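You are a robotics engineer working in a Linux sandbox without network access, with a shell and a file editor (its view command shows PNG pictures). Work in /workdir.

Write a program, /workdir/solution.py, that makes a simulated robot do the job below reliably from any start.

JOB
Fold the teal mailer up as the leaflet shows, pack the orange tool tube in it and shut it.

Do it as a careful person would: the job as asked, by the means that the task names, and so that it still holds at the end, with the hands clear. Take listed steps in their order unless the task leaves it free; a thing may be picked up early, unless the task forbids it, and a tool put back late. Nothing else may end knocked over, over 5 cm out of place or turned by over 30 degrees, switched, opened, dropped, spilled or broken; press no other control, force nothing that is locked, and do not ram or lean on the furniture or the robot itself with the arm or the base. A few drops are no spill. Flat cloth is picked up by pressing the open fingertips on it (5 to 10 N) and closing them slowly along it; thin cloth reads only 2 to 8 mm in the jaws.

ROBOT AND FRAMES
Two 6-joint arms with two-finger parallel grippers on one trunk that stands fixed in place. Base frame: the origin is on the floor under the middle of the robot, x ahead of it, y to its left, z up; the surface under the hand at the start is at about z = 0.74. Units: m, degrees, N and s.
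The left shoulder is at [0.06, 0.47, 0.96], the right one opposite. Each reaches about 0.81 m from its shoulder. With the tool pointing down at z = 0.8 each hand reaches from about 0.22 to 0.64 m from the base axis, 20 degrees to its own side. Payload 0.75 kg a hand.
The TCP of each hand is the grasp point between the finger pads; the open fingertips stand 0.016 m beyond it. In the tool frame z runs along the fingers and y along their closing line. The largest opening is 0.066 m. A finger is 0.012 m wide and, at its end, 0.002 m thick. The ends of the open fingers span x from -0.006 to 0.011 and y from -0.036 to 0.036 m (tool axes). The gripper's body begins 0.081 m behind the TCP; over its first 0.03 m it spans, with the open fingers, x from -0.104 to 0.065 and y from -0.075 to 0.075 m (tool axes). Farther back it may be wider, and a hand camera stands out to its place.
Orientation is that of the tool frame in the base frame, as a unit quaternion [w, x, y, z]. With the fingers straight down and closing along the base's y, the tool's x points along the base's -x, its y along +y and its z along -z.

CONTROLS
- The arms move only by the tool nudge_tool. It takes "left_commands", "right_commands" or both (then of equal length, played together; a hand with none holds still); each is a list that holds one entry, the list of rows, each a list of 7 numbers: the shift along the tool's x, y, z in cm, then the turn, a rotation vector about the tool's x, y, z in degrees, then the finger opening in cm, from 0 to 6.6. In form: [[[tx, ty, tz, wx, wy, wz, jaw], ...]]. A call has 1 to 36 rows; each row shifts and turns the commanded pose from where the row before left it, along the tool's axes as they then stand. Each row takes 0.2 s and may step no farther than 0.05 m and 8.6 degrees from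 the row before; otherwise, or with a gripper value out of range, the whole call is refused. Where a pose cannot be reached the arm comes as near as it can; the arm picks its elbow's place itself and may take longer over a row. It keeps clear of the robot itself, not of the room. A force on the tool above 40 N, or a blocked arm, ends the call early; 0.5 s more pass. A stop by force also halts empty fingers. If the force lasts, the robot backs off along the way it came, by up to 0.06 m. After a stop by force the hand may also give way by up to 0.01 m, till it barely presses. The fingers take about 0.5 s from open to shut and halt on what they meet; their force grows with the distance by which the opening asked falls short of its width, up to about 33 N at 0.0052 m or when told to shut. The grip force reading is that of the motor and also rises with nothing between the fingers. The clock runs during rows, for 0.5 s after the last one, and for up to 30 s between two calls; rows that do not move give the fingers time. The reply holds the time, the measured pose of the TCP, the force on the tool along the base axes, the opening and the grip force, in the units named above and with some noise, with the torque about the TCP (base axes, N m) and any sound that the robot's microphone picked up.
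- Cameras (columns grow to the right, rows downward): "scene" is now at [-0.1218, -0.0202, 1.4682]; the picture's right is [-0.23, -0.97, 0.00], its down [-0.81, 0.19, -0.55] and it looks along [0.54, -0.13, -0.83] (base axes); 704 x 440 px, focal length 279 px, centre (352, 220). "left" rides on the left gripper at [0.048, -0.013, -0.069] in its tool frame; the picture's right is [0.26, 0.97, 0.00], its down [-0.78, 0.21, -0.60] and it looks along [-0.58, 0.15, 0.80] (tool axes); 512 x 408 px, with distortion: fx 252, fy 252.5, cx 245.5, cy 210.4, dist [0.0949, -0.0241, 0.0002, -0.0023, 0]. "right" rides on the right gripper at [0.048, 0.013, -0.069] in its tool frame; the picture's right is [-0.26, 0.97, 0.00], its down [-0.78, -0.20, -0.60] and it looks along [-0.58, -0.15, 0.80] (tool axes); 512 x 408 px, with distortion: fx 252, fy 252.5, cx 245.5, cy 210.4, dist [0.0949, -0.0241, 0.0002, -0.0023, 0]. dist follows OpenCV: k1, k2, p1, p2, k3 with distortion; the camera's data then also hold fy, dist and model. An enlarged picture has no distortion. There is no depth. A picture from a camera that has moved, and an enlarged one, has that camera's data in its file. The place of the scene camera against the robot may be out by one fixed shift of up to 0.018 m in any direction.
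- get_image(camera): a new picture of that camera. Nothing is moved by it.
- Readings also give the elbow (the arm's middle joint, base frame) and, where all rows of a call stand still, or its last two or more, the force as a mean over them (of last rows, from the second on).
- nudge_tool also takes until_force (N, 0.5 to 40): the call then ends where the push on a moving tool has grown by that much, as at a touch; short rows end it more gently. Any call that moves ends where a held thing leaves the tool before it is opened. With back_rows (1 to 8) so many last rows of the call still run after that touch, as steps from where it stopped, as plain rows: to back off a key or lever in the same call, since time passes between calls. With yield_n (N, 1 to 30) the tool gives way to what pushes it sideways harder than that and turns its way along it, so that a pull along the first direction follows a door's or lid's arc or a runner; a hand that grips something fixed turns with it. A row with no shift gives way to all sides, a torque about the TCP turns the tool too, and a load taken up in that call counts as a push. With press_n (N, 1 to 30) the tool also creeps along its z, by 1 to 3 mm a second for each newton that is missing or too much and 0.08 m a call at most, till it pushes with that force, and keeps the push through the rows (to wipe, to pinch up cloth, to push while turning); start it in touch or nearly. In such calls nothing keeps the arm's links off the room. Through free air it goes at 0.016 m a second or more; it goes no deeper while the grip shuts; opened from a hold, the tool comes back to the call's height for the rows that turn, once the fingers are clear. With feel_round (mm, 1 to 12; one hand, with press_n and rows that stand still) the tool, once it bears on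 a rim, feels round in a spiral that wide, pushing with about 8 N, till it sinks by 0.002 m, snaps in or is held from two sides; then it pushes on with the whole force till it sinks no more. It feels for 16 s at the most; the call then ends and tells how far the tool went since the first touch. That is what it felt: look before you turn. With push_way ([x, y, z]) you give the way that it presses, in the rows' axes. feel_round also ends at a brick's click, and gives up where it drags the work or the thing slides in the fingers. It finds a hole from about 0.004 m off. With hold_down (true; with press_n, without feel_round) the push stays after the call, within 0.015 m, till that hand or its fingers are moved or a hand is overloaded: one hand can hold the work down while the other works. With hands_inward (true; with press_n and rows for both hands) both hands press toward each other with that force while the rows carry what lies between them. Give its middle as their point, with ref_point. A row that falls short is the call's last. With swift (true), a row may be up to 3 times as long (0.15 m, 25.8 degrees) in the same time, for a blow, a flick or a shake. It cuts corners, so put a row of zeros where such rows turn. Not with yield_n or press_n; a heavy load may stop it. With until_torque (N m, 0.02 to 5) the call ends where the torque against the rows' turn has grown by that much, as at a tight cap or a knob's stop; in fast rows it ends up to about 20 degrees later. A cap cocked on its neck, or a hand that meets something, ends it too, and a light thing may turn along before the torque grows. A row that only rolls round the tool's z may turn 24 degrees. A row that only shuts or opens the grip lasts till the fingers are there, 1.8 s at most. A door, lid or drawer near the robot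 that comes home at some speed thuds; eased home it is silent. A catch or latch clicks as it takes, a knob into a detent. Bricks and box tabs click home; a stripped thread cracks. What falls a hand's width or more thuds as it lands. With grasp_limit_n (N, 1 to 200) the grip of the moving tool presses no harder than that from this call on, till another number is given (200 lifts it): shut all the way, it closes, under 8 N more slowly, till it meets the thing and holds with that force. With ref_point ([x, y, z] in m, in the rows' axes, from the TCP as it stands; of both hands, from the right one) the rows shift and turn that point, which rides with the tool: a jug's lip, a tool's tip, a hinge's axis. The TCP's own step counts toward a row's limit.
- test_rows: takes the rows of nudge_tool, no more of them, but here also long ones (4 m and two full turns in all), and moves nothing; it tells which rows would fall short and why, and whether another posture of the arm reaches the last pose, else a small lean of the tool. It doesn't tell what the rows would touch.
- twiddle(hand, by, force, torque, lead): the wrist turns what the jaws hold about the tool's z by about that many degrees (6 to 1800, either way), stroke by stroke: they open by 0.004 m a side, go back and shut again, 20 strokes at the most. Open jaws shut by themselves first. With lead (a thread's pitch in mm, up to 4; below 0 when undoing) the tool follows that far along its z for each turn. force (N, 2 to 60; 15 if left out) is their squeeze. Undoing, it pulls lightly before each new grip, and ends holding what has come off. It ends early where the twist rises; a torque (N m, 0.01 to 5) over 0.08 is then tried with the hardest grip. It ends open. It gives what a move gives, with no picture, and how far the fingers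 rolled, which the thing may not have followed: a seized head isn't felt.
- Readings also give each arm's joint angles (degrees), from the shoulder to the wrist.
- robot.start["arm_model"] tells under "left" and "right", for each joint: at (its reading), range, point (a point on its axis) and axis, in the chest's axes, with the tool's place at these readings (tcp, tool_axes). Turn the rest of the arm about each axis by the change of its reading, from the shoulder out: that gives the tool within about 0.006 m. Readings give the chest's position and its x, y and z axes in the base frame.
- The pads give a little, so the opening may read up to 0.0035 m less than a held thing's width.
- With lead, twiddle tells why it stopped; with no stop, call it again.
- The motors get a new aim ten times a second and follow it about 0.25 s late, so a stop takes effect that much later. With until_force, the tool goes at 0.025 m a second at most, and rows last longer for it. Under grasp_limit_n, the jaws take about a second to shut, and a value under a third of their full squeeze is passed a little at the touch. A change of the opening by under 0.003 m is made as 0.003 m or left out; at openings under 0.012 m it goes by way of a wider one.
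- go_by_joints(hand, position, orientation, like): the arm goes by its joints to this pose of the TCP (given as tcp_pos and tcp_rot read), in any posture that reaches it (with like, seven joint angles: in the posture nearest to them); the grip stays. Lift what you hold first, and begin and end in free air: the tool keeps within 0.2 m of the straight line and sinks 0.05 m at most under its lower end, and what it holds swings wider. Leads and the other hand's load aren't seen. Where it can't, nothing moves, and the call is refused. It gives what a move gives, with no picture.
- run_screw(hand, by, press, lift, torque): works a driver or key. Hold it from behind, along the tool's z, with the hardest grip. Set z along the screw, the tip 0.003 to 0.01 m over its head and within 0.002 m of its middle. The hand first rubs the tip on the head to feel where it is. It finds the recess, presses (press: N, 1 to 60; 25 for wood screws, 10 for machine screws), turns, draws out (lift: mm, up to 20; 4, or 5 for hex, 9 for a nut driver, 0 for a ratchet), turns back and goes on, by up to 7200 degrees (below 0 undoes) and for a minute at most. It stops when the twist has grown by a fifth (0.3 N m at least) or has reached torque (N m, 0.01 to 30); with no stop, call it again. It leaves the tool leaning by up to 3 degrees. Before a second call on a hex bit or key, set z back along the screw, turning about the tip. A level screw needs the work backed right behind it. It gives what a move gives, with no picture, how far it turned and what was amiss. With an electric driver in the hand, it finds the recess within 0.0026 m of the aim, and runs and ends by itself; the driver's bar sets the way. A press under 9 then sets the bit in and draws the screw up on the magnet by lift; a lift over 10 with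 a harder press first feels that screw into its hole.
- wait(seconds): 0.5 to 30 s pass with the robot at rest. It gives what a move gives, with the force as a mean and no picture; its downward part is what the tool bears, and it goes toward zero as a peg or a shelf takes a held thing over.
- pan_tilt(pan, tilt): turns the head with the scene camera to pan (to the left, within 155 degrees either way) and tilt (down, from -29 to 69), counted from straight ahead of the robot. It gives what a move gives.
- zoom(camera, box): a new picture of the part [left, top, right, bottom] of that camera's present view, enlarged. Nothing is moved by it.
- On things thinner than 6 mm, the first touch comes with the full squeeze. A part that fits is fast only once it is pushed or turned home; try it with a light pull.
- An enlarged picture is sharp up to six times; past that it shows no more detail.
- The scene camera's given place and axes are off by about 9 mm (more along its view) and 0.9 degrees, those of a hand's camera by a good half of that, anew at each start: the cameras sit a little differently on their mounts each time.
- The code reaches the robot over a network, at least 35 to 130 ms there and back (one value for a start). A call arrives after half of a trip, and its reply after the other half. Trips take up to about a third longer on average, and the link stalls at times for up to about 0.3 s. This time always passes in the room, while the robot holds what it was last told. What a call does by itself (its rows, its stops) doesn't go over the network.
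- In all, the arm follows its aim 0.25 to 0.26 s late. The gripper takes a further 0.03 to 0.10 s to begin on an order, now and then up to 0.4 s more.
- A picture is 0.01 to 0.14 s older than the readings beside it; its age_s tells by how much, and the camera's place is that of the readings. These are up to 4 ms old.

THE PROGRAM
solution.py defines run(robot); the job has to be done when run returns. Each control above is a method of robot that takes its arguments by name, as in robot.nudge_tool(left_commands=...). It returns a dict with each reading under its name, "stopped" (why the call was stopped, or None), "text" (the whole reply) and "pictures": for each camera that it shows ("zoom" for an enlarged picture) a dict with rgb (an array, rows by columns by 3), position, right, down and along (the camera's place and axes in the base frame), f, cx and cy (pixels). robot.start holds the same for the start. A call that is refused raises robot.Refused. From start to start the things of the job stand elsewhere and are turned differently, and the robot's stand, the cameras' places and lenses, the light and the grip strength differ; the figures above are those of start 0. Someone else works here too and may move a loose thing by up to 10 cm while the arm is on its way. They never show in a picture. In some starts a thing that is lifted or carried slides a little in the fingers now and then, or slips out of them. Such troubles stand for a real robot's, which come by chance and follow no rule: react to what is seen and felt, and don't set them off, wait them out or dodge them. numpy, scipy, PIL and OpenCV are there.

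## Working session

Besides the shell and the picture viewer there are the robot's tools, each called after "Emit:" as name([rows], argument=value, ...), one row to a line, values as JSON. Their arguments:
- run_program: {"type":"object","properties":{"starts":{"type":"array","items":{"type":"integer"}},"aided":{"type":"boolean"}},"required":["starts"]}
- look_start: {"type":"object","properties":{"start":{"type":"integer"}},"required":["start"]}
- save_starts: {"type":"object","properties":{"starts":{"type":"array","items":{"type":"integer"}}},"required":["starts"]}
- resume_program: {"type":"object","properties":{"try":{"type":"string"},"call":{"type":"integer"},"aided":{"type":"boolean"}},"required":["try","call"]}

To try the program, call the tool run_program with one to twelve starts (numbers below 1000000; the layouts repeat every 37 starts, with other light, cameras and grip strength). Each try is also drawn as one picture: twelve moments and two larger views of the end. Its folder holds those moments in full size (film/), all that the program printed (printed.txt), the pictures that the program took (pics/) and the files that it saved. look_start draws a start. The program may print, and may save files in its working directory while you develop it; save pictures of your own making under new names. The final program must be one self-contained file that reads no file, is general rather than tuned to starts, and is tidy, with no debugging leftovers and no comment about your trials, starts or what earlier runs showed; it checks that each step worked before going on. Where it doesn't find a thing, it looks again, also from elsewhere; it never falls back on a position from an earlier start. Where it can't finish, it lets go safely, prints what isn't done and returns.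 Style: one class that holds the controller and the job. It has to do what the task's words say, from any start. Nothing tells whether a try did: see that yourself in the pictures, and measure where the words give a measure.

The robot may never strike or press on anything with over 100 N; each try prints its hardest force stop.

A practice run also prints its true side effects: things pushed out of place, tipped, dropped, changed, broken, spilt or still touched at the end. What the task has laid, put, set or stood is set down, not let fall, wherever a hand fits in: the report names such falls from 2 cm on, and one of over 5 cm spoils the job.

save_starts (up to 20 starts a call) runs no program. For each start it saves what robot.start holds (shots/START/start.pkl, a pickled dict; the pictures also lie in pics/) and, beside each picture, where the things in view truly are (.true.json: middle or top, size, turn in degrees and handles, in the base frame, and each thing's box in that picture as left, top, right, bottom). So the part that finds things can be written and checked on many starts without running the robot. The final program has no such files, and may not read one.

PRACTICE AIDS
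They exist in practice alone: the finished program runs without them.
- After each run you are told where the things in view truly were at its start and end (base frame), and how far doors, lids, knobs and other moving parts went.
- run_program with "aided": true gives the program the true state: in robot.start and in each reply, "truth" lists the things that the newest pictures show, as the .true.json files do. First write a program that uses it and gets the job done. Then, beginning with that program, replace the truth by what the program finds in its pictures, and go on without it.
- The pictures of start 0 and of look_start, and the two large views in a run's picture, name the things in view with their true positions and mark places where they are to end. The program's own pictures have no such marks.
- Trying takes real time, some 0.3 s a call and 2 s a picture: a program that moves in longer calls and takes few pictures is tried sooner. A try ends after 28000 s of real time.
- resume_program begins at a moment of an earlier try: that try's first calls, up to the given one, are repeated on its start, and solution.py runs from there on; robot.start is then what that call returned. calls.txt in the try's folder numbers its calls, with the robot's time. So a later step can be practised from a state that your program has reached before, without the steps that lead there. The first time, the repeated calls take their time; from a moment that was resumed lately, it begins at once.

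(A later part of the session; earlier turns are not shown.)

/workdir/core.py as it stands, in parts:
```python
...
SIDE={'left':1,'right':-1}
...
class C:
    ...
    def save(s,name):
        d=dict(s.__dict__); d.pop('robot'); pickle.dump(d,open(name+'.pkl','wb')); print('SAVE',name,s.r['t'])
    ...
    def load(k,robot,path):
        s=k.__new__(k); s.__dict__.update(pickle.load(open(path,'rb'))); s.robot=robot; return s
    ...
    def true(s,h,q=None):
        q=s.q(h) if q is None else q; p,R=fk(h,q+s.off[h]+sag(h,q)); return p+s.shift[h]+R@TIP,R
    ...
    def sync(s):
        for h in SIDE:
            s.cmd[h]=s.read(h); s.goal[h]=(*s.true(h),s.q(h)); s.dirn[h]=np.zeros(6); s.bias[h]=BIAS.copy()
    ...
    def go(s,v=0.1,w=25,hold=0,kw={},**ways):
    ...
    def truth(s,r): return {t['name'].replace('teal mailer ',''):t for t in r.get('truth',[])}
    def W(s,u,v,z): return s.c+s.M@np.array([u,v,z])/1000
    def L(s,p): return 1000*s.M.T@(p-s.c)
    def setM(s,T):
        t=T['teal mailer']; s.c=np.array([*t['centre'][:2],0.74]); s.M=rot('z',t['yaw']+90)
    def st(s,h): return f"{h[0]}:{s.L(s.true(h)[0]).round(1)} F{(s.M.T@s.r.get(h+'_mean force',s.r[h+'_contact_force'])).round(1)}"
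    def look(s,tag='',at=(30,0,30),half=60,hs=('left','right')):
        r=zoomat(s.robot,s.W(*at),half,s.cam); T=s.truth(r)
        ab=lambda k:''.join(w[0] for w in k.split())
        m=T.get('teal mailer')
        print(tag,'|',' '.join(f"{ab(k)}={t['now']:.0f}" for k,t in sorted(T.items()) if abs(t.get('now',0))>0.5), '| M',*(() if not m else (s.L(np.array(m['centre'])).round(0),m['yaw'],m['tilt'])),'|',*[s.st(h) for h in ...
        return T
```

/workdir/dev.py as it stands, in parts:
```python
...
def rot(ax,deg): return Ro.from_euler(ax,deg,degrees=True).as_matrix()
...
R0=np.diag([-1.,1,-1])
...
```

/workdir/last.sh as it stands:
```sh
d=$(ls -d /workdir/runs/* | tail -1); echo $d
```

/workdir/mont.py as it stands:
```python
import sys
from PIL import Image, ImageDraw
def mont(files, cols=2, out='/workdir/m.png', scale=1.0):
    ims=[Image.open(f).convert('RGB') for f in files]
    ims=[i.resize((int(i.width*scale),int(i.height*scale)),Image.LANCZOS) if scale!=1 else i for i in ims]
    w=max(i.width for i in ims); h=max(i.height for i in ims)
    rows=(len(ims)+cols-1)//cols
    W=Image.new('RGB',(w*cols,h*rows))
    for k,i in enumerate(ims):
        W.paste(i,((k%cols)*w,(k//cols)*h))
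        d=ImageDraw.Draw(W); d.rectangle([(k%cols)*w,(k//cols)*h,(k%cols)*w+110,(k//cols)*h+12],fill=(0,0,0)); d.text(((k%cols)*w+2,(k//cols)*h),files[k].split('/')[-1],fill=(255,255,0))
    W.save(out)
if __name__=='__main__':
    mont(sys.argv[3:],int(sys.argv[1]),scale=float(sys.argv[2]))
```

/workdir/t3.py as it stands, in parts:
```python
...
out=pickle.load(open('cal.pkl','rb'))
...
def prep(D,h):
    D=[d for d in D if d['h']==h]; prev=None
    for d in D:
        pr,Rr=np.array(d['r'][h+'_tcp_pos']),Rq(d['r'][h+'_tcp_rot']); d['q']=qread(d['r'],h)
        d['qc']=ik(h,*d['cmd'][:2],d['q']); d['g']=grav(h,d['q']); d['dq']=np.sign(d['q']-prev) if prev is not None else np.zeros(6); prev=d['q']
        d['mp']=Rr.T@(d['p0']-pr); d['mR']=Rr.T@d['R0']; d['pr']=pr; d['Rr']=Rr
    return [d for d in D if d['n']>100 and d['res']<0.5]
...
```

View /workdir/start0/pics/000_scene.png

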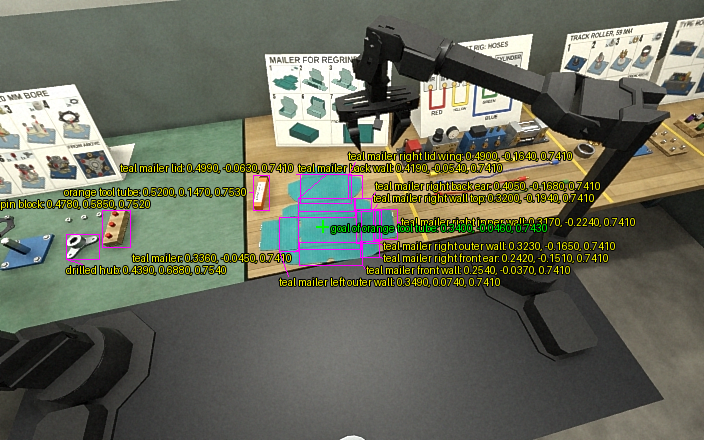

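View /workdir/flat.png

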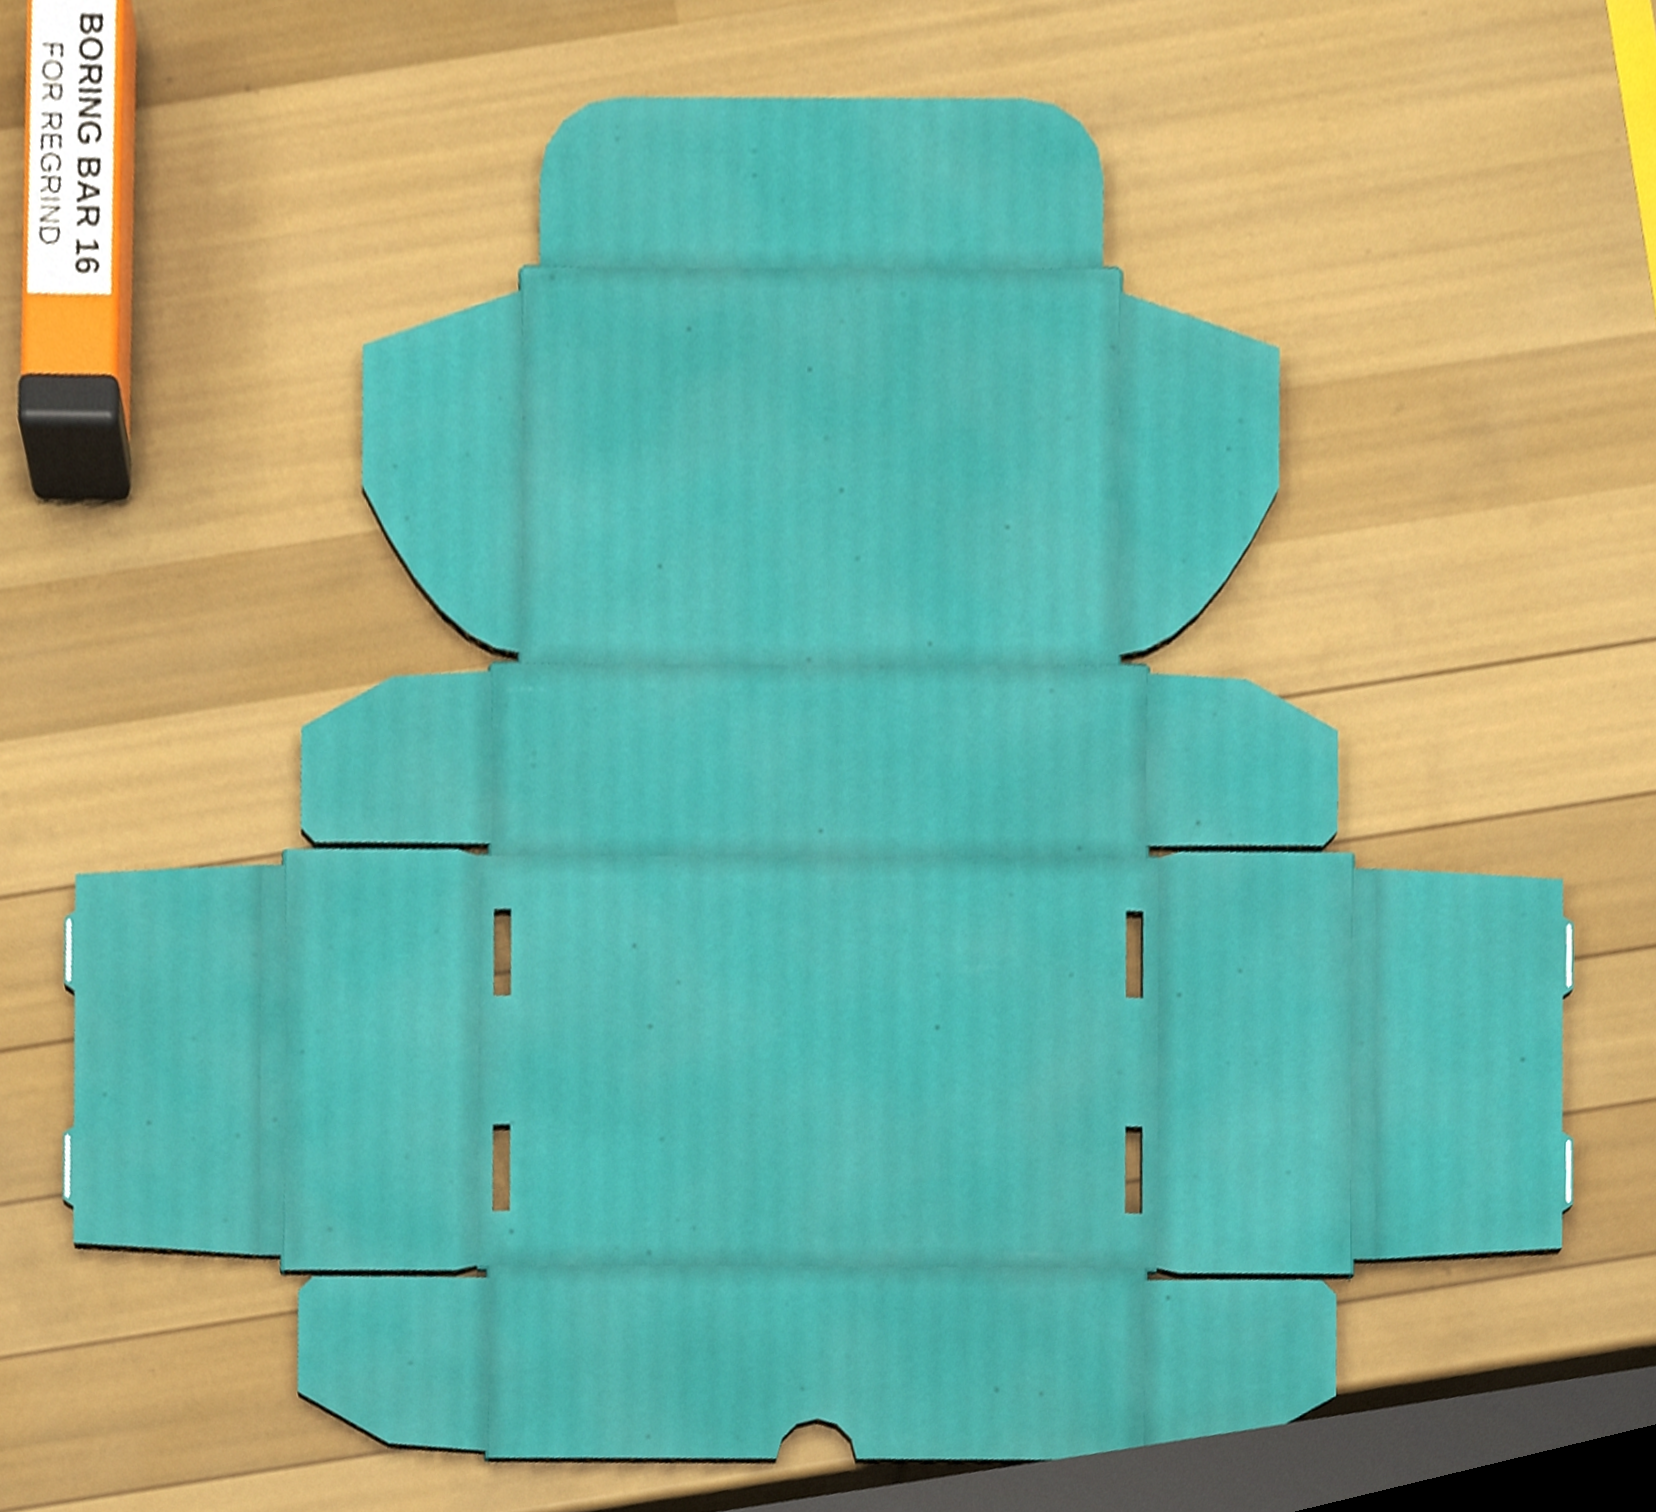

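```bash
cd /workdir && python -c "
import json,glob
for s in range(20):
    try:
        t=json.load(open(f'shots/{s}/pics/000_scene.true.json'))
    except Exception as e: print(s,e); continue
    t=t if isinstance(t,list) else t.get('things',t)
    d={a['name']:a for a in t}
    m=d.get('teal mailer'); 
    tb=[a for a in t if 'tube' in a['name']]
    print(s,m and (m['centre'],m['yaw']),[(a['centre'],a['yaw']) for a in tb],[(a['name'],a.get('centre') or a.get('top')) for a in t if 'mailer' not in a['name'] and 'tube' not in a['name']])
"; ls runs/009_start18 runs/009_start18/*; cat runs/009_start18/printed.txt
```

```text
0 ([0.336, -0.045, 0.741], -96.0) [([0.52, 0.147, 0.753], -12.0)] [('drilled hub', [0.439, 0.688, 0.754]), ('pin block', [0.478, 0.585, 0.752]), ('studded hub', [0.457, 0.967, 0.764])]
1 ([0.359, -0.017, 0.741], -93.0) [([0.469, 0.235, 0.753], -21.0)] [('red hose plug', [0.284, -0.319, 0.747])]
2 ([0.255, -0.02, 0.742], -112.0) [([0.431, 0.122, 0.755], 177.0)] []
3 ([0.289, 0.02, 0.742], -70.0) [([0.508, 0.075, 0.756], -139.0)] []
4 ([0.338, -0.158, 0.741], -99.0) [([0.588, 0.007, 0.753], 170.0)] [('drilled hub', [0.439, 0.588, 0.754]), ('pin block', [0.478, 0.485, 0.752]), ('studded hub', [0.457, 0.867, 0.764]), ('bushed flex ring', [0.568, 0.855, 0.746])]
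5 ([0.279, -0.017, 0.742], -78.0) [([0.539, 0.054, 0.756], -9.0)] []
6 ([0.254, -0.052, 0.741], -104.0) [([0.438, 0.139, 0.753], -35.0)] []
7 ([0.402, -0.082, 0.741], -127.0) [([0.518, 0.199, 0.753], 27.0)] [('red hose plug', [0.334, -0.369, 0.747]), ('blue hose plug', [0.379, -0.394, 0.747])]
8 ([0.317, -0.044, 0.741], -118.0) [([0.542, 0.089, 0.753], -12.0)] []
9 ([0.313, 0.0, 0.741], -81.0) [([0.516, 0.224, 0.753], -32.0)] []
10 ([0.321, -0.136, 0.742], -56.0) [([0.473, 0.027, 0.756], 171.0)] [('leaflet', [0.723, -0.257, 0.873])]
11 ([0.333, -0.007, 0.741], -76.0) [([0.479, 0.183, 0.753], 11.0)] []
12 ([0.392, -0.112, 0.741], -127.0) [([0.545, 0.103, 0.753], 5.0)] []
13 ([0.259, 0.133, 0.742], -53.0) [([0.494, 0.275, 0.756], -32.0)] []
14 ([0.283, -0.068, 0.741], -117.0) [([0.497, 0.087, 0.753], -16.0)] [('yellow hose plug', [0.374, -0.439, 0.747]), ('blue hose plug', [0.329, -0.444, 0.747]), ('red hose plug', [0.284, -0.419, 0.747])]
15 ([0.352, 0.02, 0.741], -104.0) [([0.561, 0.126, 0.755], -156.0)] []
16 ([0.241, -0.035, 0.742], -66.0) [([0.45, 0.14, 0.755], -14.0)] []
17 ([0.332, 0.087, 0.741], -93.0) [([0.519, 0.212, 0.755], 0.0)] []
18 ([0.322, -0.048, 0.741], -89.0) [([0.538, 0.152, 0.753], -7.0)] []
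19 ([0.332, -0.124, 0.741], -103.0) [([0.501, 0.038, 0.753], -56.0)] []
runs/009_start18/a.pkl
runs/009_start18/calls.txt
runs/009_start18/film.png
runs/009_start18/printed.txt
runs/009_start18/solution.py

runs/009_start18:
a.pkl
calls.txt
film
film.png
pics
printed.txt
solution.py

runs/009_start18/film:
00_0s.png
01_0s.png
02_7s.png
03_7s.png
04_12s.png
05_12s.png
06_18s.png
07_18s.png
08_24s.png
09_24s.png
10_26s.png
11_26s.png

runs/009_start18/pics:
000_left.json
000_left.png
000_right.json
000_right.png
000_scene.json
000_scene.png
005_zoom.json
005_zoom.png
007_zoom.json
007_zoom.png
010_zoom.json
010_zoom.png
012_zoom.json
012_zoom.png
015_zoom.json
015_zoom.png
017_zoom.json
017_zoom.png
020_zoom.json
020_zoom.png
022_zoom.json
022_zoom.png
down |  | M [ 1. -1.  1.] -89.0 0 | l:[ 0.8 60.9  3.2] F[ 0.6  2.9 18.2] r:[  -0.2 -187.7   39.8] F[-2.  -1.   1.6]
lift | riw=9 rwt=9 | M [0. 0. 1.] -89.0 0 | l:[-0.2 62.   3.2] F[ 0.4  1.5 16.2] r:[   0.6 -179.    41.2] F[ 1.3 -9.  -2.5]
rel |  | M [0. 0. 1.] -89.0 0 | l:[-0.2 61.9  3.3] F[ 0.2  0.6 16.3] r:[  -0.8 -189.3   43.9] F[ 3.   0.3 -3.4]
lift | riw=21 rwt=15 | M [0. 0. 1.] -89.0 0 | l:[-0.2 62.2  3.2] F[ 0.8  2.1 15.3] r:[   2.3 -171.8   54.9] F[-2.3 -9.1  1.3]
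rel | riw=6 | M [0. 0. 1.] -89.0 0 | l:[-0.2 62.1  3.4] F[ 1.3  1.9 14.8] r:[   0.5 -188.8   56.1] F[ 2.9  1.7 -3.3]
30 | riw=54 rwt=12 | M [2. 3. 1.] -88.0 0 | l:[ 0.7 64.7  3.1] F[-0.   5.4 19.1] r:[   2.6 -149.3   71.4] F[ 1.3 -3.8 -0.3]
STOP stopped in row 5 (right hand): the force on the tool passed its limit at 43 N (the readings are from after the stop); the commanded pose is now the measured one
rel | riw=40 rwt=2 | M [3. 7. 1.] -87.0 0 | l:[ 2.1 65.7  3.7] F[-0.2  1.6  3. ] r:[   7.2 -163.3   57.7] F[ 2.5 -2.4 -0.3]
45 | riw=28 | M [ 3. 13.  1.] -89.0 0 | l:[ 2.8 66.1  4. ] F[-0.4 -0.4  0.4] r:[  -2.3 -124.6   84.6] F[-0.4 -0.9 -2.7]
SAVE a 26.1
```

```bash
cd /workdir && cat > solution.py <<'E'
import sys; sys.path.insert(0,'/workdir')
from core import *
def run(robot):
    c=C(robot); c.setM(c.truth(robot.start)); W=c.W; M=c.M
    c.off['left']=np.radians([-0.1,0,-0.1,1.1,0,0.77]); c.off['right']=np.radians([0,-0.8,1.7,1.5,-3,5.67]); c.sync()
    RL=M@rot('x',-35)@R0
    def F(v,z,th,u=79):
        R=M@rot('x',th)@R0; o=M.T@R@[0,-0.0345,0]*1000
        return (W(*(np.array([u,v,z])-o)),R,6.6)
    c.go(left=[(W(80,50,150),RL,0)],right=[F(-170,100,45)])
    c.go(left=[(W(80,50,12),RL,0)],right=[F(-152,12,45)],hold=1)
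    c.go(v=0.03,hold=2,left=[(W(80,50,3),),(W(76,56,-9),)])
    at=dict(at=(80,-90,20),half=30)
    c.setM(c.look('down',**at))
    def A(a,r,th):
        a=np.radians(a); return F(-90.5-r*np.cos(a)-1.5*np.sin(a),1.5+r*np.sin(a)-1.5*np.cos(a),th)
    c.go(v=0.02,hold=1,right=[F(-149,0,45),F(-144,-0.5,45),F(-140,-1,45),A(8,49,45),A(20,49,45),A(35,49,45),A(45,50,45)]); c.look('45',**at)
    c.go(v=0.03,hold=1,right=[A(40,62,45),A(10,62,45)]); c.look('rel',**at)
    c.go(v=0.03,hold=1,right=[A(5,55,45),A(8,44,45),A(25,42,45)])
    a0=25
    for a in(70,90,120,150,170):
        th=lambda a: np.interp(a,[45,90],[45,15])
        c.go(v=0.06,hold=1,right=[A(b,42,th(b)) for b in np.arange(a0+10,a+1,5)]); c.look(f'{a}',**at)
        a0=max(15,a-95)
        c.go(v=0.06,hold=1,right=[A(b,42,th(b)) for b in np.arange(a-10,a0-1,-5)]); c.look('rel',**at)
    robot.wait(seconds=20); c.look('20s',**at)
    c.save('a')
E
```

```text
(no output)
```

Emit:
run_program(starts=[18], aided=true)

```text
start 18: the program ran to its end; ended at 80 s after 31 calls; force stops 0; side effects: mailer back is still touched; picture: runs/010_start18/film.png
truly, at the start (base frame, m): teal mailer middle [0.322, -0.048, 0.741], turned -89.0 degrees; orange tool tube middle [0.538, 0.152, 0.753], turned -7.0 degrees; teal mailer inside top [0.326, -0.048, 0.743], turned -89.0 degrees; teal mailer right back ear middle [0.406, -0.161, 0.741], turned to 0.0 degrees (shut 90.0, open 0.0); teal mailer right wall top middle [0.325, -0.198, 0.741], turned to 0.0 degrees (shut 90.0, open 0.0); teal mailer right outer wall middle [0.325, -0.168, 0.741], turned to -0.0 degrees (shut 90.0, open 0.0); teal mailer right inner wall middle [0.326, -0.228, 0.741], turned to 0.0 degrees (shut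 90.0, open 0.0); teal mailer left wall top middle [0.319, 0.101, 0.741], turned to 0.0 degrees (shut 90.0, open 0.0); teal mailer left inner wall middle [0.319, 0.131, 0.741], turned to 0.0 degrees (shut 90.0, open 0.0); teal mailer left outer wall middle [0.32, 0.072, 0.741], turned to -0.0 degrees (shut 90.0, open 0.0); teal mailer right lid wing middle [0.49, -0.146, 0.741], turned to 0.0 degrees (shut 90.0, open 0.0); teal mailer right front ear middle [0.243, -0.165, 0.741], turned to -0.0 degrees (shut 90.0, open 0.0); teal mailer left back ear middle [0.402, 0.068, 0.741], turned to 0.0 degrees (shut 90.0, open 0.0); teal mailer back wall middle [0.406, -0.047, 0.741], turned to -0.0 degrees (shut 90.0, open 0.0); teal mailer left front ear middle [0.238, 0.065, 0.741], turned to -0.0 degrees (shut 90.0, open 0.0); teal mailer lid middle [0.487, -0.045, 0.741], turned to -0.0 degrees (shut 90.0, open 0.0)
truly, at the end (base frame, m): teal mailer middle [0.322, -0.048, 0.742], turned -89.0 degrees; orange tool tube middle [0.538, 0.152, 0.753], turned -7.0 degrees; teal mailer inside top [0.326, -0.048, 0.743], turned -89.0 degrees; teal mailer left back ear middle [0.402, 0.068, 0.742], turned to 0.1 degrees (shut 90.0, open 0.0); teal mailer back wall middle [0.405, -0.046, 0.741], turned to 0.0 degrees (shut 90.0, open 0.0); teal mailer right back ear middle [0.406, -0.161, 0.742], turned to 0.7 degrees (shut 90.0, open 0.0); teal mailer left lid wing middle [0.486, 0.057, 0.742], turned to 0.1 degrees (shut 90.0, open 0.0); teal mailer lid middle [0.487, -0.044, 0.741], turned to 0.0 degrees (shut 90.0, open 0.0); teal mailer left outer wall middle [0.32, 0.072, 0.742], turned to 0.0 degrees (shut 90.0, open 0.0); teal mailer right lid wing middle [0.49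, -0.146, 0.742], turned to 0.0 degrees (shut 90.0, open 0.0); teal mailer right outer wall middle [0.325, -0.168, 0.742], turned to -0.0 degrees (shut 90.0, open 0.0); teal mailer left wall top middle [0.319, 0.102, 0.742], turned to -0.0 degrees (shut 90.0, open 0.0); teal mailer right wall top middle [0.325, -0.198, 0.742], turned to -0.0 degrees (shut 90.0, open 0.0); teal mailer right inner wall middle [0.326, -0.227, 0.742], turned to -0.0 degrees (shut 90.0, open 0.0); teal mailer left inner wall middle [0.319, 0.131, 0.742], turned to -0.0 degrees (shut 90.0, open 0.0); teal mailer tuck flap middle [0.564, -0.043, 0.742], turned to -0.0 degrees (shut 90.0, open 0.0)
truly, parts that move: teal mailer right back ear turns from 90 (shut) to 0 (open) degrees: 0 at the start, 0 to 0.7 on the way, 0.7 at the end; teal mailer right wall top turns from 90 (shut) to 0 (open) degrees: 0 at the start, 0 to 0 on the way, -0 at the end; teal mailer right outer wall turns from 90 (shut) to 0 (open) degrees: -0 at the start, -0 to -0 on the way, -0 at the end; teal mailer right inner wall turns from 90 (shut) to 0 (open) degrees: 0 at the start, 0 to 0 on the way, -0 at the end; teal mailer left wall top turns from 90 (shut) to 0 (open) degrees: 0 at the start, 0 to 0 on the way, -0 at the end; teal mailer left inner wall turns from 90 (shut) to 0 (open) degrees: 0 at the start, 0 to 0 on the way, -0 at the end; teal mailer left outer wall turns from 90 (shut) to 0 (open) degrees: -0 at the start, -0 to -0 on the way, 0 at the end; teal mailer right lid wing turns from 90 (shut) to 0 (open) degrees: 0 at the start, 0 to 0 on the way, 0 at the end
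down |  | M [0. 0. 2.] -89.0 0 | l:[82.  50.1  3.9] F[ 2.6 -2.1 13.3] r:[  78.1 -126.4   38.8] F[-2.7 -1.2  2.1]
45 | rbe=1 | M [0. 0. 2.] -89.0 0 | l:[82.  50.2  4. ] F[ 2.2 -4.2 12.3] r:[  75.7 -101.7   59.2] F[-1.2 -1.4 -3.2]
rel | rbe=1 | M [0. 0. 2.] -89.0 0 | l:[82.  50.3  4. ] F[ 2.4 -4.9 11.5] r:[  76.6 -125.8   36.1] F[-0.1  0.5  1. ]
70 | rbe=1 | M [0. 0. 2.] -89.0 0 | l:[81.9 50.4  4. ] F[ 3.3 -3.8 10.4] r:[ 77.4 -77.1  56.3] F[-2.8 -2.   0. ]
rel | rbe=1 | M [0. 0. 2.] -89.0 0 | l:[81.9 50.4  4. ] F[ 2.  -4.2 10.1] r:[  77.4 -106.2   37.3] F[0.6 0.8 1. ]
90 | rbe=1 | M [0. 0. 2.] -89.0 0 | l:[81.8 50.5  4. ] F[ 2.4 -3.6 10.7] r:[ 79.1 -58.7  51. ] F[-3.8 -3.1  0.8]
rel | rbe=1 | M [0. 0. 2.] -89.0 0 | l:[81.6 50.8  4. ] F[ 1.2 -3.7 11. ] r:[  77.9 -107.1   36. ] F[0.6 1.7 1.2]
120 | rbe=1 | M [0. 0. 2.] -89.0 0 | l:[81.6 50.8  4. ] F[ 1.3 -3.  10.5] r:[ 78.4 -37.2  47.9] F[-3.7 -4.3  0.1]
rel | rbe=1 | M [0. 0. 2.] -89.0 0 | l:[81.5 50.9  4. ] F[ 1.3 -3.1  9.7] r:[  78.4 -104.7   42.6] F[0.7 0.5 1.9]
150 | rbe=1 | M [0. 0. 2.] -89.0 0 | l:[81.5 50.9  4. ] F[ 2.4 -3.3 11. ] r:[ 78.  -23.9  31.2] F[-3.  -3.7  1.3]
rel | rbe=1 | M [0. 0. 2.] -89.0 0 | l:[81.5 50.9  4. ] F[ 2.1 -2.5 10. ] r:[ 78.9 -88.7  54.8] F[1.3 1.8 0. ]
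170 | rbe=1 | M [0. 0. 2.] -89.0 0 | l:[81.5 50.9  4. ] F[-0.1 -0.7 11.4] r:[ 79.8 -17.4  17.4] F[-3.1 -2.9  1.7]
rel | rbe=1 | M [0. 0. 2.] -89.0 0 | l:[81.5 51.   4. ] F[-0.3  0.4  9.9] r:[ 78.4 -72.   53. ] F[ 4.2  3.7 -1.9]
20s | rbe=1 | M [0. 0. 2.] -89.0 0 | l:[81.5 51.   4. ] F[-0.3  0.4  9.9] r:[ 78.4 -72.   53. ] F[ 4.2  3.7 -1.9]
SAVE a 59.2
```

```bash
cd /workdir && d=$(sh last.sh); ls $d/pics | head -50; python mont.py 2 0.6 $(ls $d/pics/*zoom.png | head -4)
```

```text
000_left.json
000_left.png
000_right.json
000_right.png
000_scene.json
000_scene.png
005_zoom.json
005_zoom.png
007_zoom.json
007_zoom.png
010_zoom.json
010_zoom.png
013_zoom.json
013_zoom.png
016_zoom.json
016_zoom.png
018_zoom.json
018_zoom.png
021_zoom.json
021_zoom.png
023_zoom.json
023_zoom.png
026_zoom.json
026_zoom.png
029_zoom.json
029_zoom.png
031_zoom.json
031_zoom.png
034_zoom.json
034_zoom.png
036_zoom.json
036_zoom.png
039_zoom.json
039_zoom.png
```

View /workdir/m.png

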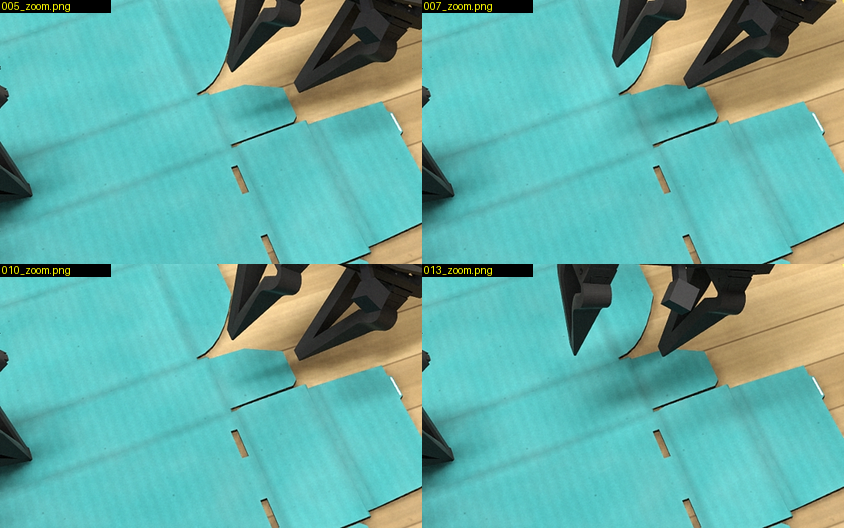

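```bash
cd /workdir && cat > solution.py <<'E'
import sys; sys.path.insert(0,'/workdir')
from core import *
def run(robot):
    c=C(robot); c.setM(c.truth(robot.start)); W=c.W; M=c.M
    c.off['left']=np.radians([-0.1,0,-0.1,1.1,0,0.77]); c.off['right']=np.radians([0,-0.8,1.7,1.5,-3,5.67]); c.sync()
    RL=M@rot('x',-35)@R0
    def F(v,z,th,u=79):
        R=M@rot('x',th)@R0; o=M.T@R@[0,-0.0345,0]*1000
        return (W(*(np.array([u,v,z])-o)),R,6.6)
    def P(tag):
        t,R=c.true('right'); print(tag,c.L(t+R@[0,-0.0345,0]).round(1),(M.T@c.r['right_contact_force']).round(1))
    T=30
    c.go(left=[(W(80,50,150),RL,0)],right=[F(-170,100,T)])
    c.go(left=[(W(80,50,12),RL,0)],right=[F(-150,12,T)],hold=1); P('above')
    c.go(v=0.03,hold=2,left=[(W(80,50,3),),(W(76,56,-9),)],right=[F(-150,3,T),F(-150,-4,T)]); P('table')
    at=dict(at=(80,-90,20),half=30)
    def A(a,r,th):
        a=np.radians(a); return F(-90.5-r*np.cos(a)-1.5*np.sin(a),1.5+r*np.sin(a)-1.5*np.cos(a),th)
    for v in(-147,-144,-141,-138):
        c.go(v=0.02,hold=1,right=[F(v,-3,T)]); P(v)
    c.go(v=0.02,hold=1,right=[A(8,49,T),A(20,49,T),A(35,49,T),A(45,50,T)]); P('45'); c.look('45',**at)
    c.go(v=0.03,hold=1,right=[A(40,62,T),A(10,62,T)]); c.look('rel',**at)
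    c.go(v=0.03,hold=1,right=[A(5,55,45),A(8,44,45),A(25,42,45)])
    a0=25
    for a in(70,90,120,150,170):
        th=lambda a: np.interp(a,[45,90],[45,15])
        c.go(v=0.06,hold=1,right=[A(b,42,th(b)) for b in np.arange(a0+10,a+1,10)]); c.look(f'{a}',**at)
        a0=max(15,a-105)
        c.go(v=0.06,hold=1,right=[A(b,42,th(b)) for b in np.arange(a-15,a0-1,-10)]); c.look('rel',**at)
    robot.wait(seconds=20); c.look('20s',**at)
    c.save('a')
E
```

```text
(no output)
```

Emit:
run_program(starts=[18], aided=true)

```text
start 18: the program ran to its end; ended at 73 s after 34 calls; force stops 0; side effects: mailer back is still touched; picture: runs/011_start18/film.png
truly, at the start (base frame, m): teal mailer middle [0.322, -0.048, 0.741], turned -89.0 degrees; orange tool tube middle [0.538, 0.152, 0.753], turned -7.0 degrees; teal mailer inside top [0.326, -0.048, 0.743], turned -89.0 degrees; teal mailer right back ear middle [0.406, -0.161, 0.741], turned to 0.0 degrees (shut 90.0, open 0.0); teal mailer right wall top middle [0.325, -0.198, 0.741], turned to 0.0 degrees (shut 90.0, open 0.0); teal mailer right outer wall middle [0.325, -0.168, 0.741], turned to -0.0 degrees (shut 90.0, open 0.0); teal mailer right inner wall middle [0.326, -0.228, 0.741], turned to 0.0 degrees (shut 90.0, open 0.0); teal mailer left wall top middle [0.319, 0.101, 0.741], turned to 0.0 degrees (shut 90.0, open 0.0); teal mailer left inner wall middle [0.319, 0.131, 0.741], turned to 0.0 degrees (shut 90.0, open 0.0); teal mailer left outer wall middle [0.32, 0.072, 0.741], turned to -0.0 degrees (shut 90.0, open 0.0); teal mailer right lid wing middle [0.49, -0.146, 0.741], turned to 0.0 degrees (shut 90.0, open 0.0); teal mailer right front ear middle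 [0.243, -0.165, 0.741], turned to -0.0 degrees (shut 90.0, open 0.0); teal mailer left back ear middle [0.402, 0.068, 0.741], turned to 0.0 degrees (shut 90.0, open 0.0); teal mailer back wall middle [0.406, -0.047, 0.741], turned to -0.0 degrees (shut 90.0, open 0.0); teal mailer left front ear middle [0.238, 0.065, 0.741], turned to -0.0 degrees (shut 90.0, open 0.0); teal mailer lid middle [0.487, -0.045, 0.741], turned to -0.0 degrees (shut 90.0, open 0.0)
truly, at the end (base frame, m): teal mailer middle [0.323, -0.049, 0.742], turned -89.0 degrees; orange tool tube middle [0.538, 0.152, 0.753], turned -7.0 degrees; teal mailer inside top [0.327, -0.049, 0.743], turned -89.0 degrees; teal mailer left back ear middle [0.402, 0.068, 0.742], turned to 0.1 degrees (shut 90.0, open 0.0); teal mailer back wall middle [0.406, -0.047, 0.741], turned to 0.0 degrees (shut 90.0, open 0.0); teal mailer right back ear middle [0.407, -0.161, 0.742], turned to 0.5 degrees (shut 90.0, open 0.0); teal mailer left lid wing middle [0.486, 0.056, 0.742], turned to 0.1 degrees (shut 90.0, open 0.0); teal mailer lid middle [0.487, -0.045, 0.741], turned to 0.0 degrees (shut 90.0, open 0.0); teal mailer left outer wall middle [0.32, 0.071, 0.742], turned to 0.0 degrees (shut 90.0, open 0.0); teal mailer right outer wall middle [0.326, -0.169, 0.742], turned to -0.0 degrees (shut 90.0, open 0.0); teal mailer right lid wing middle [0.491, -0.146, 0.742], turned to 0.0 degrees (shut 90.0, open 0.0); teal mailer right wall top middle [0.326, -0.198, 0.742], turned to -0.0 degrees (shut 90.0, open 0.0); teal mailer left wall top middle [0.32, 0.101, 0.742], turned to -0.0 degrees (shut 90.0, open 0.0); teal mailer right inner wall middle [0.327, -0.228, 0.742], turned to -0.0 degrees (shut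 90.0, open 0.0); teal mailer left inner wall middle [0.319, 0.131, 0.742], turned to -0.0 degrees (shut 90.0, open 0.0); teal mailer tuck flap middle [0.565, -0.043, 0.742], turned to -0.0 degrees (shut 90.0, open 0.0)
truly, parts that move: teal mailer right back ear turns from 90 (shut) to 0 (open) degrees: 0 at the start, 0 to 0.5 on the way, 0.5 at the end; teal mailer right wall top turns from 90 (shut) to 0 (open) degrees: 0 at the start, 0 to 0 on the way, -0 at the end; teal mailer right outer wall turns from 90 (shut) to 0 (open) degrees: -0 at the start, -0 to -0 on the way, -0 at the end; teal mailer right inner wall turns from 90 (shut) to 0 (open) degrees: 0 at the start, 0 to 0 on the way, -0 at the end; teal mailer left wall top turns from 90 (shut) to 0 (open) degrees: 0 at the start, 0 to 0 on the way, -0 at the end; teal mailer left inner wall turns from 90 (shut) to 0 (open) degrees: 0 at the start, 0 to 0 on the way, -0 at the end; teal mailer left outer wall turns from 90 (shut) to 0 (open) degrees: -0 at the start, -0 to -0 on the way, 0 at the end; teal mailer right lid wing turns from 90 (shut) to 0 (open) degrees: 0 at the start, 0 to 0 on the way, 0 at the end
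above [  77.9 -149.3   14.2] [-3.8 -1.3  1.6]
table [  78.6 -147.9   -0.3] [-5.4 -4.9  7.9]
-147 [  78.6 -147.9   -0.3] [-4.6 -7.5  8.2]
-144 [  79.1 -147.    -0.3] [-4.9 -5.5  7.3]
-141 [  80.3 -145.    -0.2] [-6.6 -9.4  9.9]
-138 [  80.6 -144.7   -0.2] [ -8.4 -12.5  11.6]
45 [  77.5 -127.1   32. ] [-1.1  0.3 -2.2]
45 |  | M [ 1. -1.  2.] -89.0 0 | l:[81.9 51.2  4. ] F[ 1.7 -1.5 12.4] r:[ 77.8 -97.3  49.3] F[-1.1  0.3 -2.2]
rel |  | M [ 1. -1.  2.] -89.0 0 | l:[81.9 51.2  4. ] F[ 0.7 -1.5 11.8] r:[  77.3 -121.8   27.2] F[0.5 0.6 2.1]
70 |  | M [ 1. -1.  2.] -89.0 0 | l:[81.9 51.2  4. ] F[ 1.9 -1.3 11.6] r:[ 76.6 -81.1  54.6] F[-0.9 -1.5 -2.2]
rel |  | M [ 1. -1.  2.] -89.0 0 | l:[81.9 51.2  4. ] F[ 0.2 -1.8 11.9] r:[  76.3 -106.9   34.9] F[0.7 0.6 1.3]
90 |  | M [ 1. -1.  2.] -89.0 0 | l:[81.9 51.2  4. ] F[ 0.7 -0.8 12.4] r:[ 76.7 -64.6  53.1] F[-3.3 -2.9  0.9]
rel |  | M [ 1. -1.  2.] -89.0 0 | l:[81.9 51.2  4. ] F[ 0.4 -1.  10.2] r:[  76.6 -106.3   35.9] F[1.3 0.4 1.7]
120 |  | M [ 1. -1.  2.] -89.0 0 | l:[81.9 51.2  4. ] F[ 0.8 -0.3 11.5] r:[ 78.  -41.3  47.9] F[-3.7 -2.9  0.9]
rel |  | M [ 1. -1.  2.] -89.0 0 | l:[81.9 51.2  4. ] F[ 1.3 -0.9 11.4] r:[  76.2 -108.1   35. ] F[1.4 0.5 1.9]
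150 |  | M [ 1. -1.  2.] -89.0 0 | l:[81.9 51.2  4. ] F[-0.  -0.7 11.3] r:[ 77.3 -24.   34.8] F[-2.7 -3.2  0.4]
rel |  | M [ 1. -1.  2.] -89.0 0 | l:[81.9 51.2  4. ] F[ 0.7  0.4 11.3] r:[ 77.4 -96.7  54.2] F[ 1.2 -0.   1.1]
170 |  | M [ 1. -1.  2.] -89.0 0 | l:[81.9 51.3  4. ] F[ 0.9 -0.  11.8] r:[ 75.7 -18.3  20.7] F[-2.9 -3.4  1.3]
rel |  | M [ 1. -1.  2.] -89.0 0 | l:[81.9 51.3  4. ] F[-0.1 -1.4 11.2] r:[ 76.9 -81.   52.5] F[ 4.4  3.6 -1.5]
20s |  | M [ 1. -1.  2.] -89.0 0 | l:[81.9 51.3  4. ] F[-0.1 -1.4 11.2] r:[ 76.9 -81.   52.5] F[ 4.4  3.6 -1.5]
SAVE a 52.3
```

```bash
cd /workdir && cat > t8.py <<'E'
from t3 import *
for s in out:
  for h in('left','right'):
    D=prep(out[s],h); E=[];T=[];G=[]
    for d in D:
        r=d['r']; q=ik(h,d['pr'],d['Rr'],d['q']); J=jac(h,q)
        T.append(J.T@np.r_[r[h+'_contact_force'],r[h+'_wrist_torque']]); E.append(d['qc']-q); G.append(d['g'])
    E=np.array(E);T=np.array(T);G=np.array(G)
    print(s,h)
    for j in range(6):
        A=np.c_[E[:,j],np.ones(len(E))]; x=np.linalg.lstsq(A,T[:,j],rcond=None)[0]; print('  ',j,x.round(2),(T[:,j]-A@x).std().round(3),T[:,j].std().round(3),np.degrees(E[:,j].std()).round(2),G[:,j].mean().round(2))
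E
python t8.py
```

```text
18 left
   0 [-0.52 -0.13] 0.394 0.394 0.17 0.0
   1 [2.53 0.21] 0.467 0.47 1.07 8.63
   2 [-117.36   -0.24] 1.028 1.447 0.5 4.08
   3 [-9.49 -0.04] 0.119 0.125 0.25 0.1
   4 [44.34 -0.05] 1.018 1.049 0.33 0.11
   5 [-0.85 -0.  ] 0.023 0.024 0.37 -0.01
18 right
   0 [3.54 0.07] 0.291 0.291 0.22 0.0
   1 [-1.68  0.18] 0.375 0.376 0.89 8.06
   2 [-119.18    0.22] 0.747 1.188 0.44 3.79
   3 [ 2.25 -0.07] 0.151 0.151 0.3 -0.21
   4 [30.15  0.19] 0.745 0.773 0.39 -0.01
   5 [ 0.17 -0.  ] 0.03 0.03 0.34 0.03
1 left
   0 [ 0.45 -0.13] 0.451 0.451 0.16 0.0
   1 [1.82 0.33] 0.682 0.682 1.0 8.57
   2 [-75.42   0.64] 1.423 1.614 0.58 4.06
   3 [6.48 0.  ] 0.121 0.125 0.28 0.09
   4 [9.89 0.21] 1.09 1.092 0.35 0.09
   5 [ 1.29 -0.01] 0.027 0.027 0.31 -0.01
1 right
   0 [-65.34   0.08] 0.409 0.456 0.18 0.0
   1 [0.86 0.14] 0.313 0.313 0.88 8.78
   2 [-43.83   0.44] 1.147 1.206 0.49 3.96
   3 [ 2.87 -0.01] 0.141 0.141 0.22 -0.19
   4 [4.27 0.11] 0.848 0.848 0.33 0.04
   5 [-0.2  0. ] 0.025 0.025 0.27 0.03
```

```bash
cd /workdir && cat > solution.py <<'E'
import sys; sys.path.insert(0,'/workdir')
from core import *
def run(robot):
    c=C(robot); c.setM(c.truth(robot.start)); W=c.W; M=c.M
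    c.off['left']=np.radians([-0.1,0,-0.1,1.1,0,0.77]); c.off['right']=np.radians([0,-0.8,1.7,1.5,-3,5.67]); c.sync()
    log=[]
    for tl,tr in((0,0),(-30,30)):
        RL=M@rot('x',tl)@R0; RR=M@rot('x',tr)@R0
        a=np.array([0,235,0]); b=np.array([110,-170,0])
        c.go(left=[(W(*(a+[0,0,100])),RL,0),(W(*(a+[0,0,8])),)],right=[(W(*(b+[0,0,100])),RR,0),(W(*(b+[0,0,8])),)],hold=1)
        for d in([0,0,-2],[0,0,-6],[0,0,-10],[0,0,-14],[4,0,-14],[8,0,-14],[0,0,-14],[-4,0,-14],[-8,0,-14],[0,0,-14],[0,4,-14],[0,7,-14],[0,0,-14],[0,-4,-14],[0,-7,-14],[0,0,-14],[0,0,-10],[0,0,-6],[0,0,-2],[0,0,8]):
            c.go(v=0.03,hold=3,left=[(W(*(a+d)),)],right=[(W(*(b+d)),)])
            log.append((d,dict(c.r),dict(c.cmd),{h:c.dirn[h].copy() for h in SIDE}))
            print(d,c.st('left'),c.st('right'))
    pickle.dump(log,open('log.pkl','wb'))
E
```

```text
(no output)
```

Emit:
run_program(starts=[18])

```text
start 18: the program crashed; ended at 0 s after 0 calls; force stops 0; side effects: none; picture: runs/012_start18/film.png
truly, at the start (base frame, m): teal mailer middle [0.322, -0.048, 0.741], turned -89.0 degrees; orange tool tube middle [0.538, 0.152, 0.753], turned -7.0 degrees; teal mailer inside top [0.326, -0.048, 0.743], turned -89.0 degrees; teal mailer right back ear middle [0.406, -0.161, 0.741], turned to 0.0 degrees (shut 90.0, open 0.0); teal mailer right wall top middle [0.325, -0.198, 0.741], turned to 0.0 degrees (shut 90.0, open 0.0); teal mailer right outer wall middle [0.325, -0.168, 0.741], turned to -0.0 degrees (shut 90.0, open 0.0); teal mailer right inner wall middle [0.326, -0.228, 0.741], turned to 0.0 degrees (shut 90.0, open 0.0); teal mailer left wall top middle [0.319, 0.101, 0.741], turned to 0.0 degrees (shut 90.0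, open 0.0); teal mailer left inner wall middle [0.319, 0.131, 0.741], turned to 0.0 degrees (shut 90.0, open 0.0); teal mailer left outer wall middle [0.32, 0.072, 0.741], turned to -0.0 degrees (shut 90.0, open 0.0); teal mailer right lid wing middle [0.49, -0.146, 0.741], turned to 0.0 degrees (shut 90.0, open 0.0); teal mailer right front ear middle [0.243, -0.165, 0.741], turned to -0.0 degrees (shut 90.0, open 0.0); teal mailer left back ear middle [0.402, 0.068, 0.741], turned to 0.0 degrees (shut 90.0, open 0.0); teal mailer back wall middle [0.406, -0.047, 0.741], turned to -0.0 degrees (shut 90.0, open 0.0); teal mailer left front ear middle [0.238, 0.065, 0.741], turned to -0.0 degrees (shut 90.0, open 0.0); teal mailer lid middle [0.487, -0.045, 0.741], turned to -0.0 degrees (shut 90.0, open 0.0)
truly, at the end (base frame, m): teal mailer middle [0.322, -0.048, 0.741], turned -89.0 degrees; orange tool tube middle [0.538, 0.152, 0.753], turned -7.0 degrees; teal mailer inside top [0.326, -0.048, 0.743], turned -89.0 degrees; teal mailer right back ear middle [0.406, -0.161, 0.741], turned to 0.0 degrees (shut 90.0, open 0.0); teal mailer right wall top middle [0.325, -0.198, 0.741], turned to 0.0 degrees (shut 90.0, open 0.0); teal mailer right outer wall middle [0.325, -0.168, 0.741], turned to -0.0 degrees (shut 90.0, open 0.0); teal mailer right inner wall middle [0.326, -0.228, 0.741], turned to 0.0 degrees (shut 90.0, open 0.0); teal mailer left wall top middle [0.319, 0.101, 0.741], turned to 0.0 degrees (shut 90.0, open 0.0); teal mailer left inner wall middle [0.319, 0.131, 0.741], turned to 0.0 degrees (shut 90.0, open 0.0); teal mailer left outer wall middle [0.32, 0.072, 0.741], turned to -0.0 degrees (shut 90.0, open 0.0); teal mailer right lid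 wing middle [0.49, -0.146, 0.741], turned to 0.0 degrees (shut 90.0, open 0.0); teal mailer right front ear middle [0.243, -0.165, 0.741], turned to -0.0 degrees (shut 90.0, open 0.0); teal mailer left back ear middle [0.402, 0.068, 0.741], turned to 0.0 degrees (shut 90.0, open 0.0); teal mailer back wall middle [0.406, -0.047, 0.741], turned to -0.0 degrees (shut 90.0, open 0.0); teal mailer left front ear middle [0.238, 0.065, 0.741], turned to -0.0 degrees (shut 90.0, open 0.0); teal mailer lid middle [0.487, -0.045, 0.741], turned to -0.0 degrees (shut 90.0, open 0.0)
truly, parts that move: teal mailer right back ear turns from 90 (shut) to 0 (open) degrees: 0 at the start, 0 to 0 on the way, 0 at the end; teal mailer right wall top turns from 90 (shut) to 0 (open) degrees: 0 at the start, 0 to 0 on the way, 0 at the end; teal mailer right outer wall turns from 90 (shut) to 0 (open) degrees: -0 at the start, -0 to -0 on the way, -0 at the end; teal mailer right inner wall turns from 90 (shut) to 0 (open) degrees: 0 at the start, 0 to 0 on the way, 0 at the end; teal mailer left wall top turns from 90 (shut) to 0 (open) degrees: 0 at the start, 0 to 0 on the way, 0 at the end; teal mailer left inner wall turns from 90 (shut) to 0 (open) degrees: 0 at the start, 0 to 0 on the way, 0 at the end; teal mailer left outer wall turns from 90 (shut) to 0 (open) degrees: -0 at the start, -0 to -0 on the way, -0 at the end; teal mailer right lid wing turns from 90 (shut) to 0 (open) degrees: 0 at the start, 0 to 0 on the way, 0 at the end
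Traceback (most recent call last):
  File "solution.py", line 4, in run
    c=C(robot); c.setM(c.truth(robot.start)); W=c.W; M=c.M
                ~~~~~~^^^^^^^^^^^^^^^^^^^^^^
  File "/workdir/core.py", line 84, in setM
    t=T['teal mailer']; s.c=np.array([*t['centre'][:2],0.74]); s.M=rot('z',t['yaw']+90)
      ~^^^^^^^^^^^^^^^
KeyError: 'teal mailer'
```

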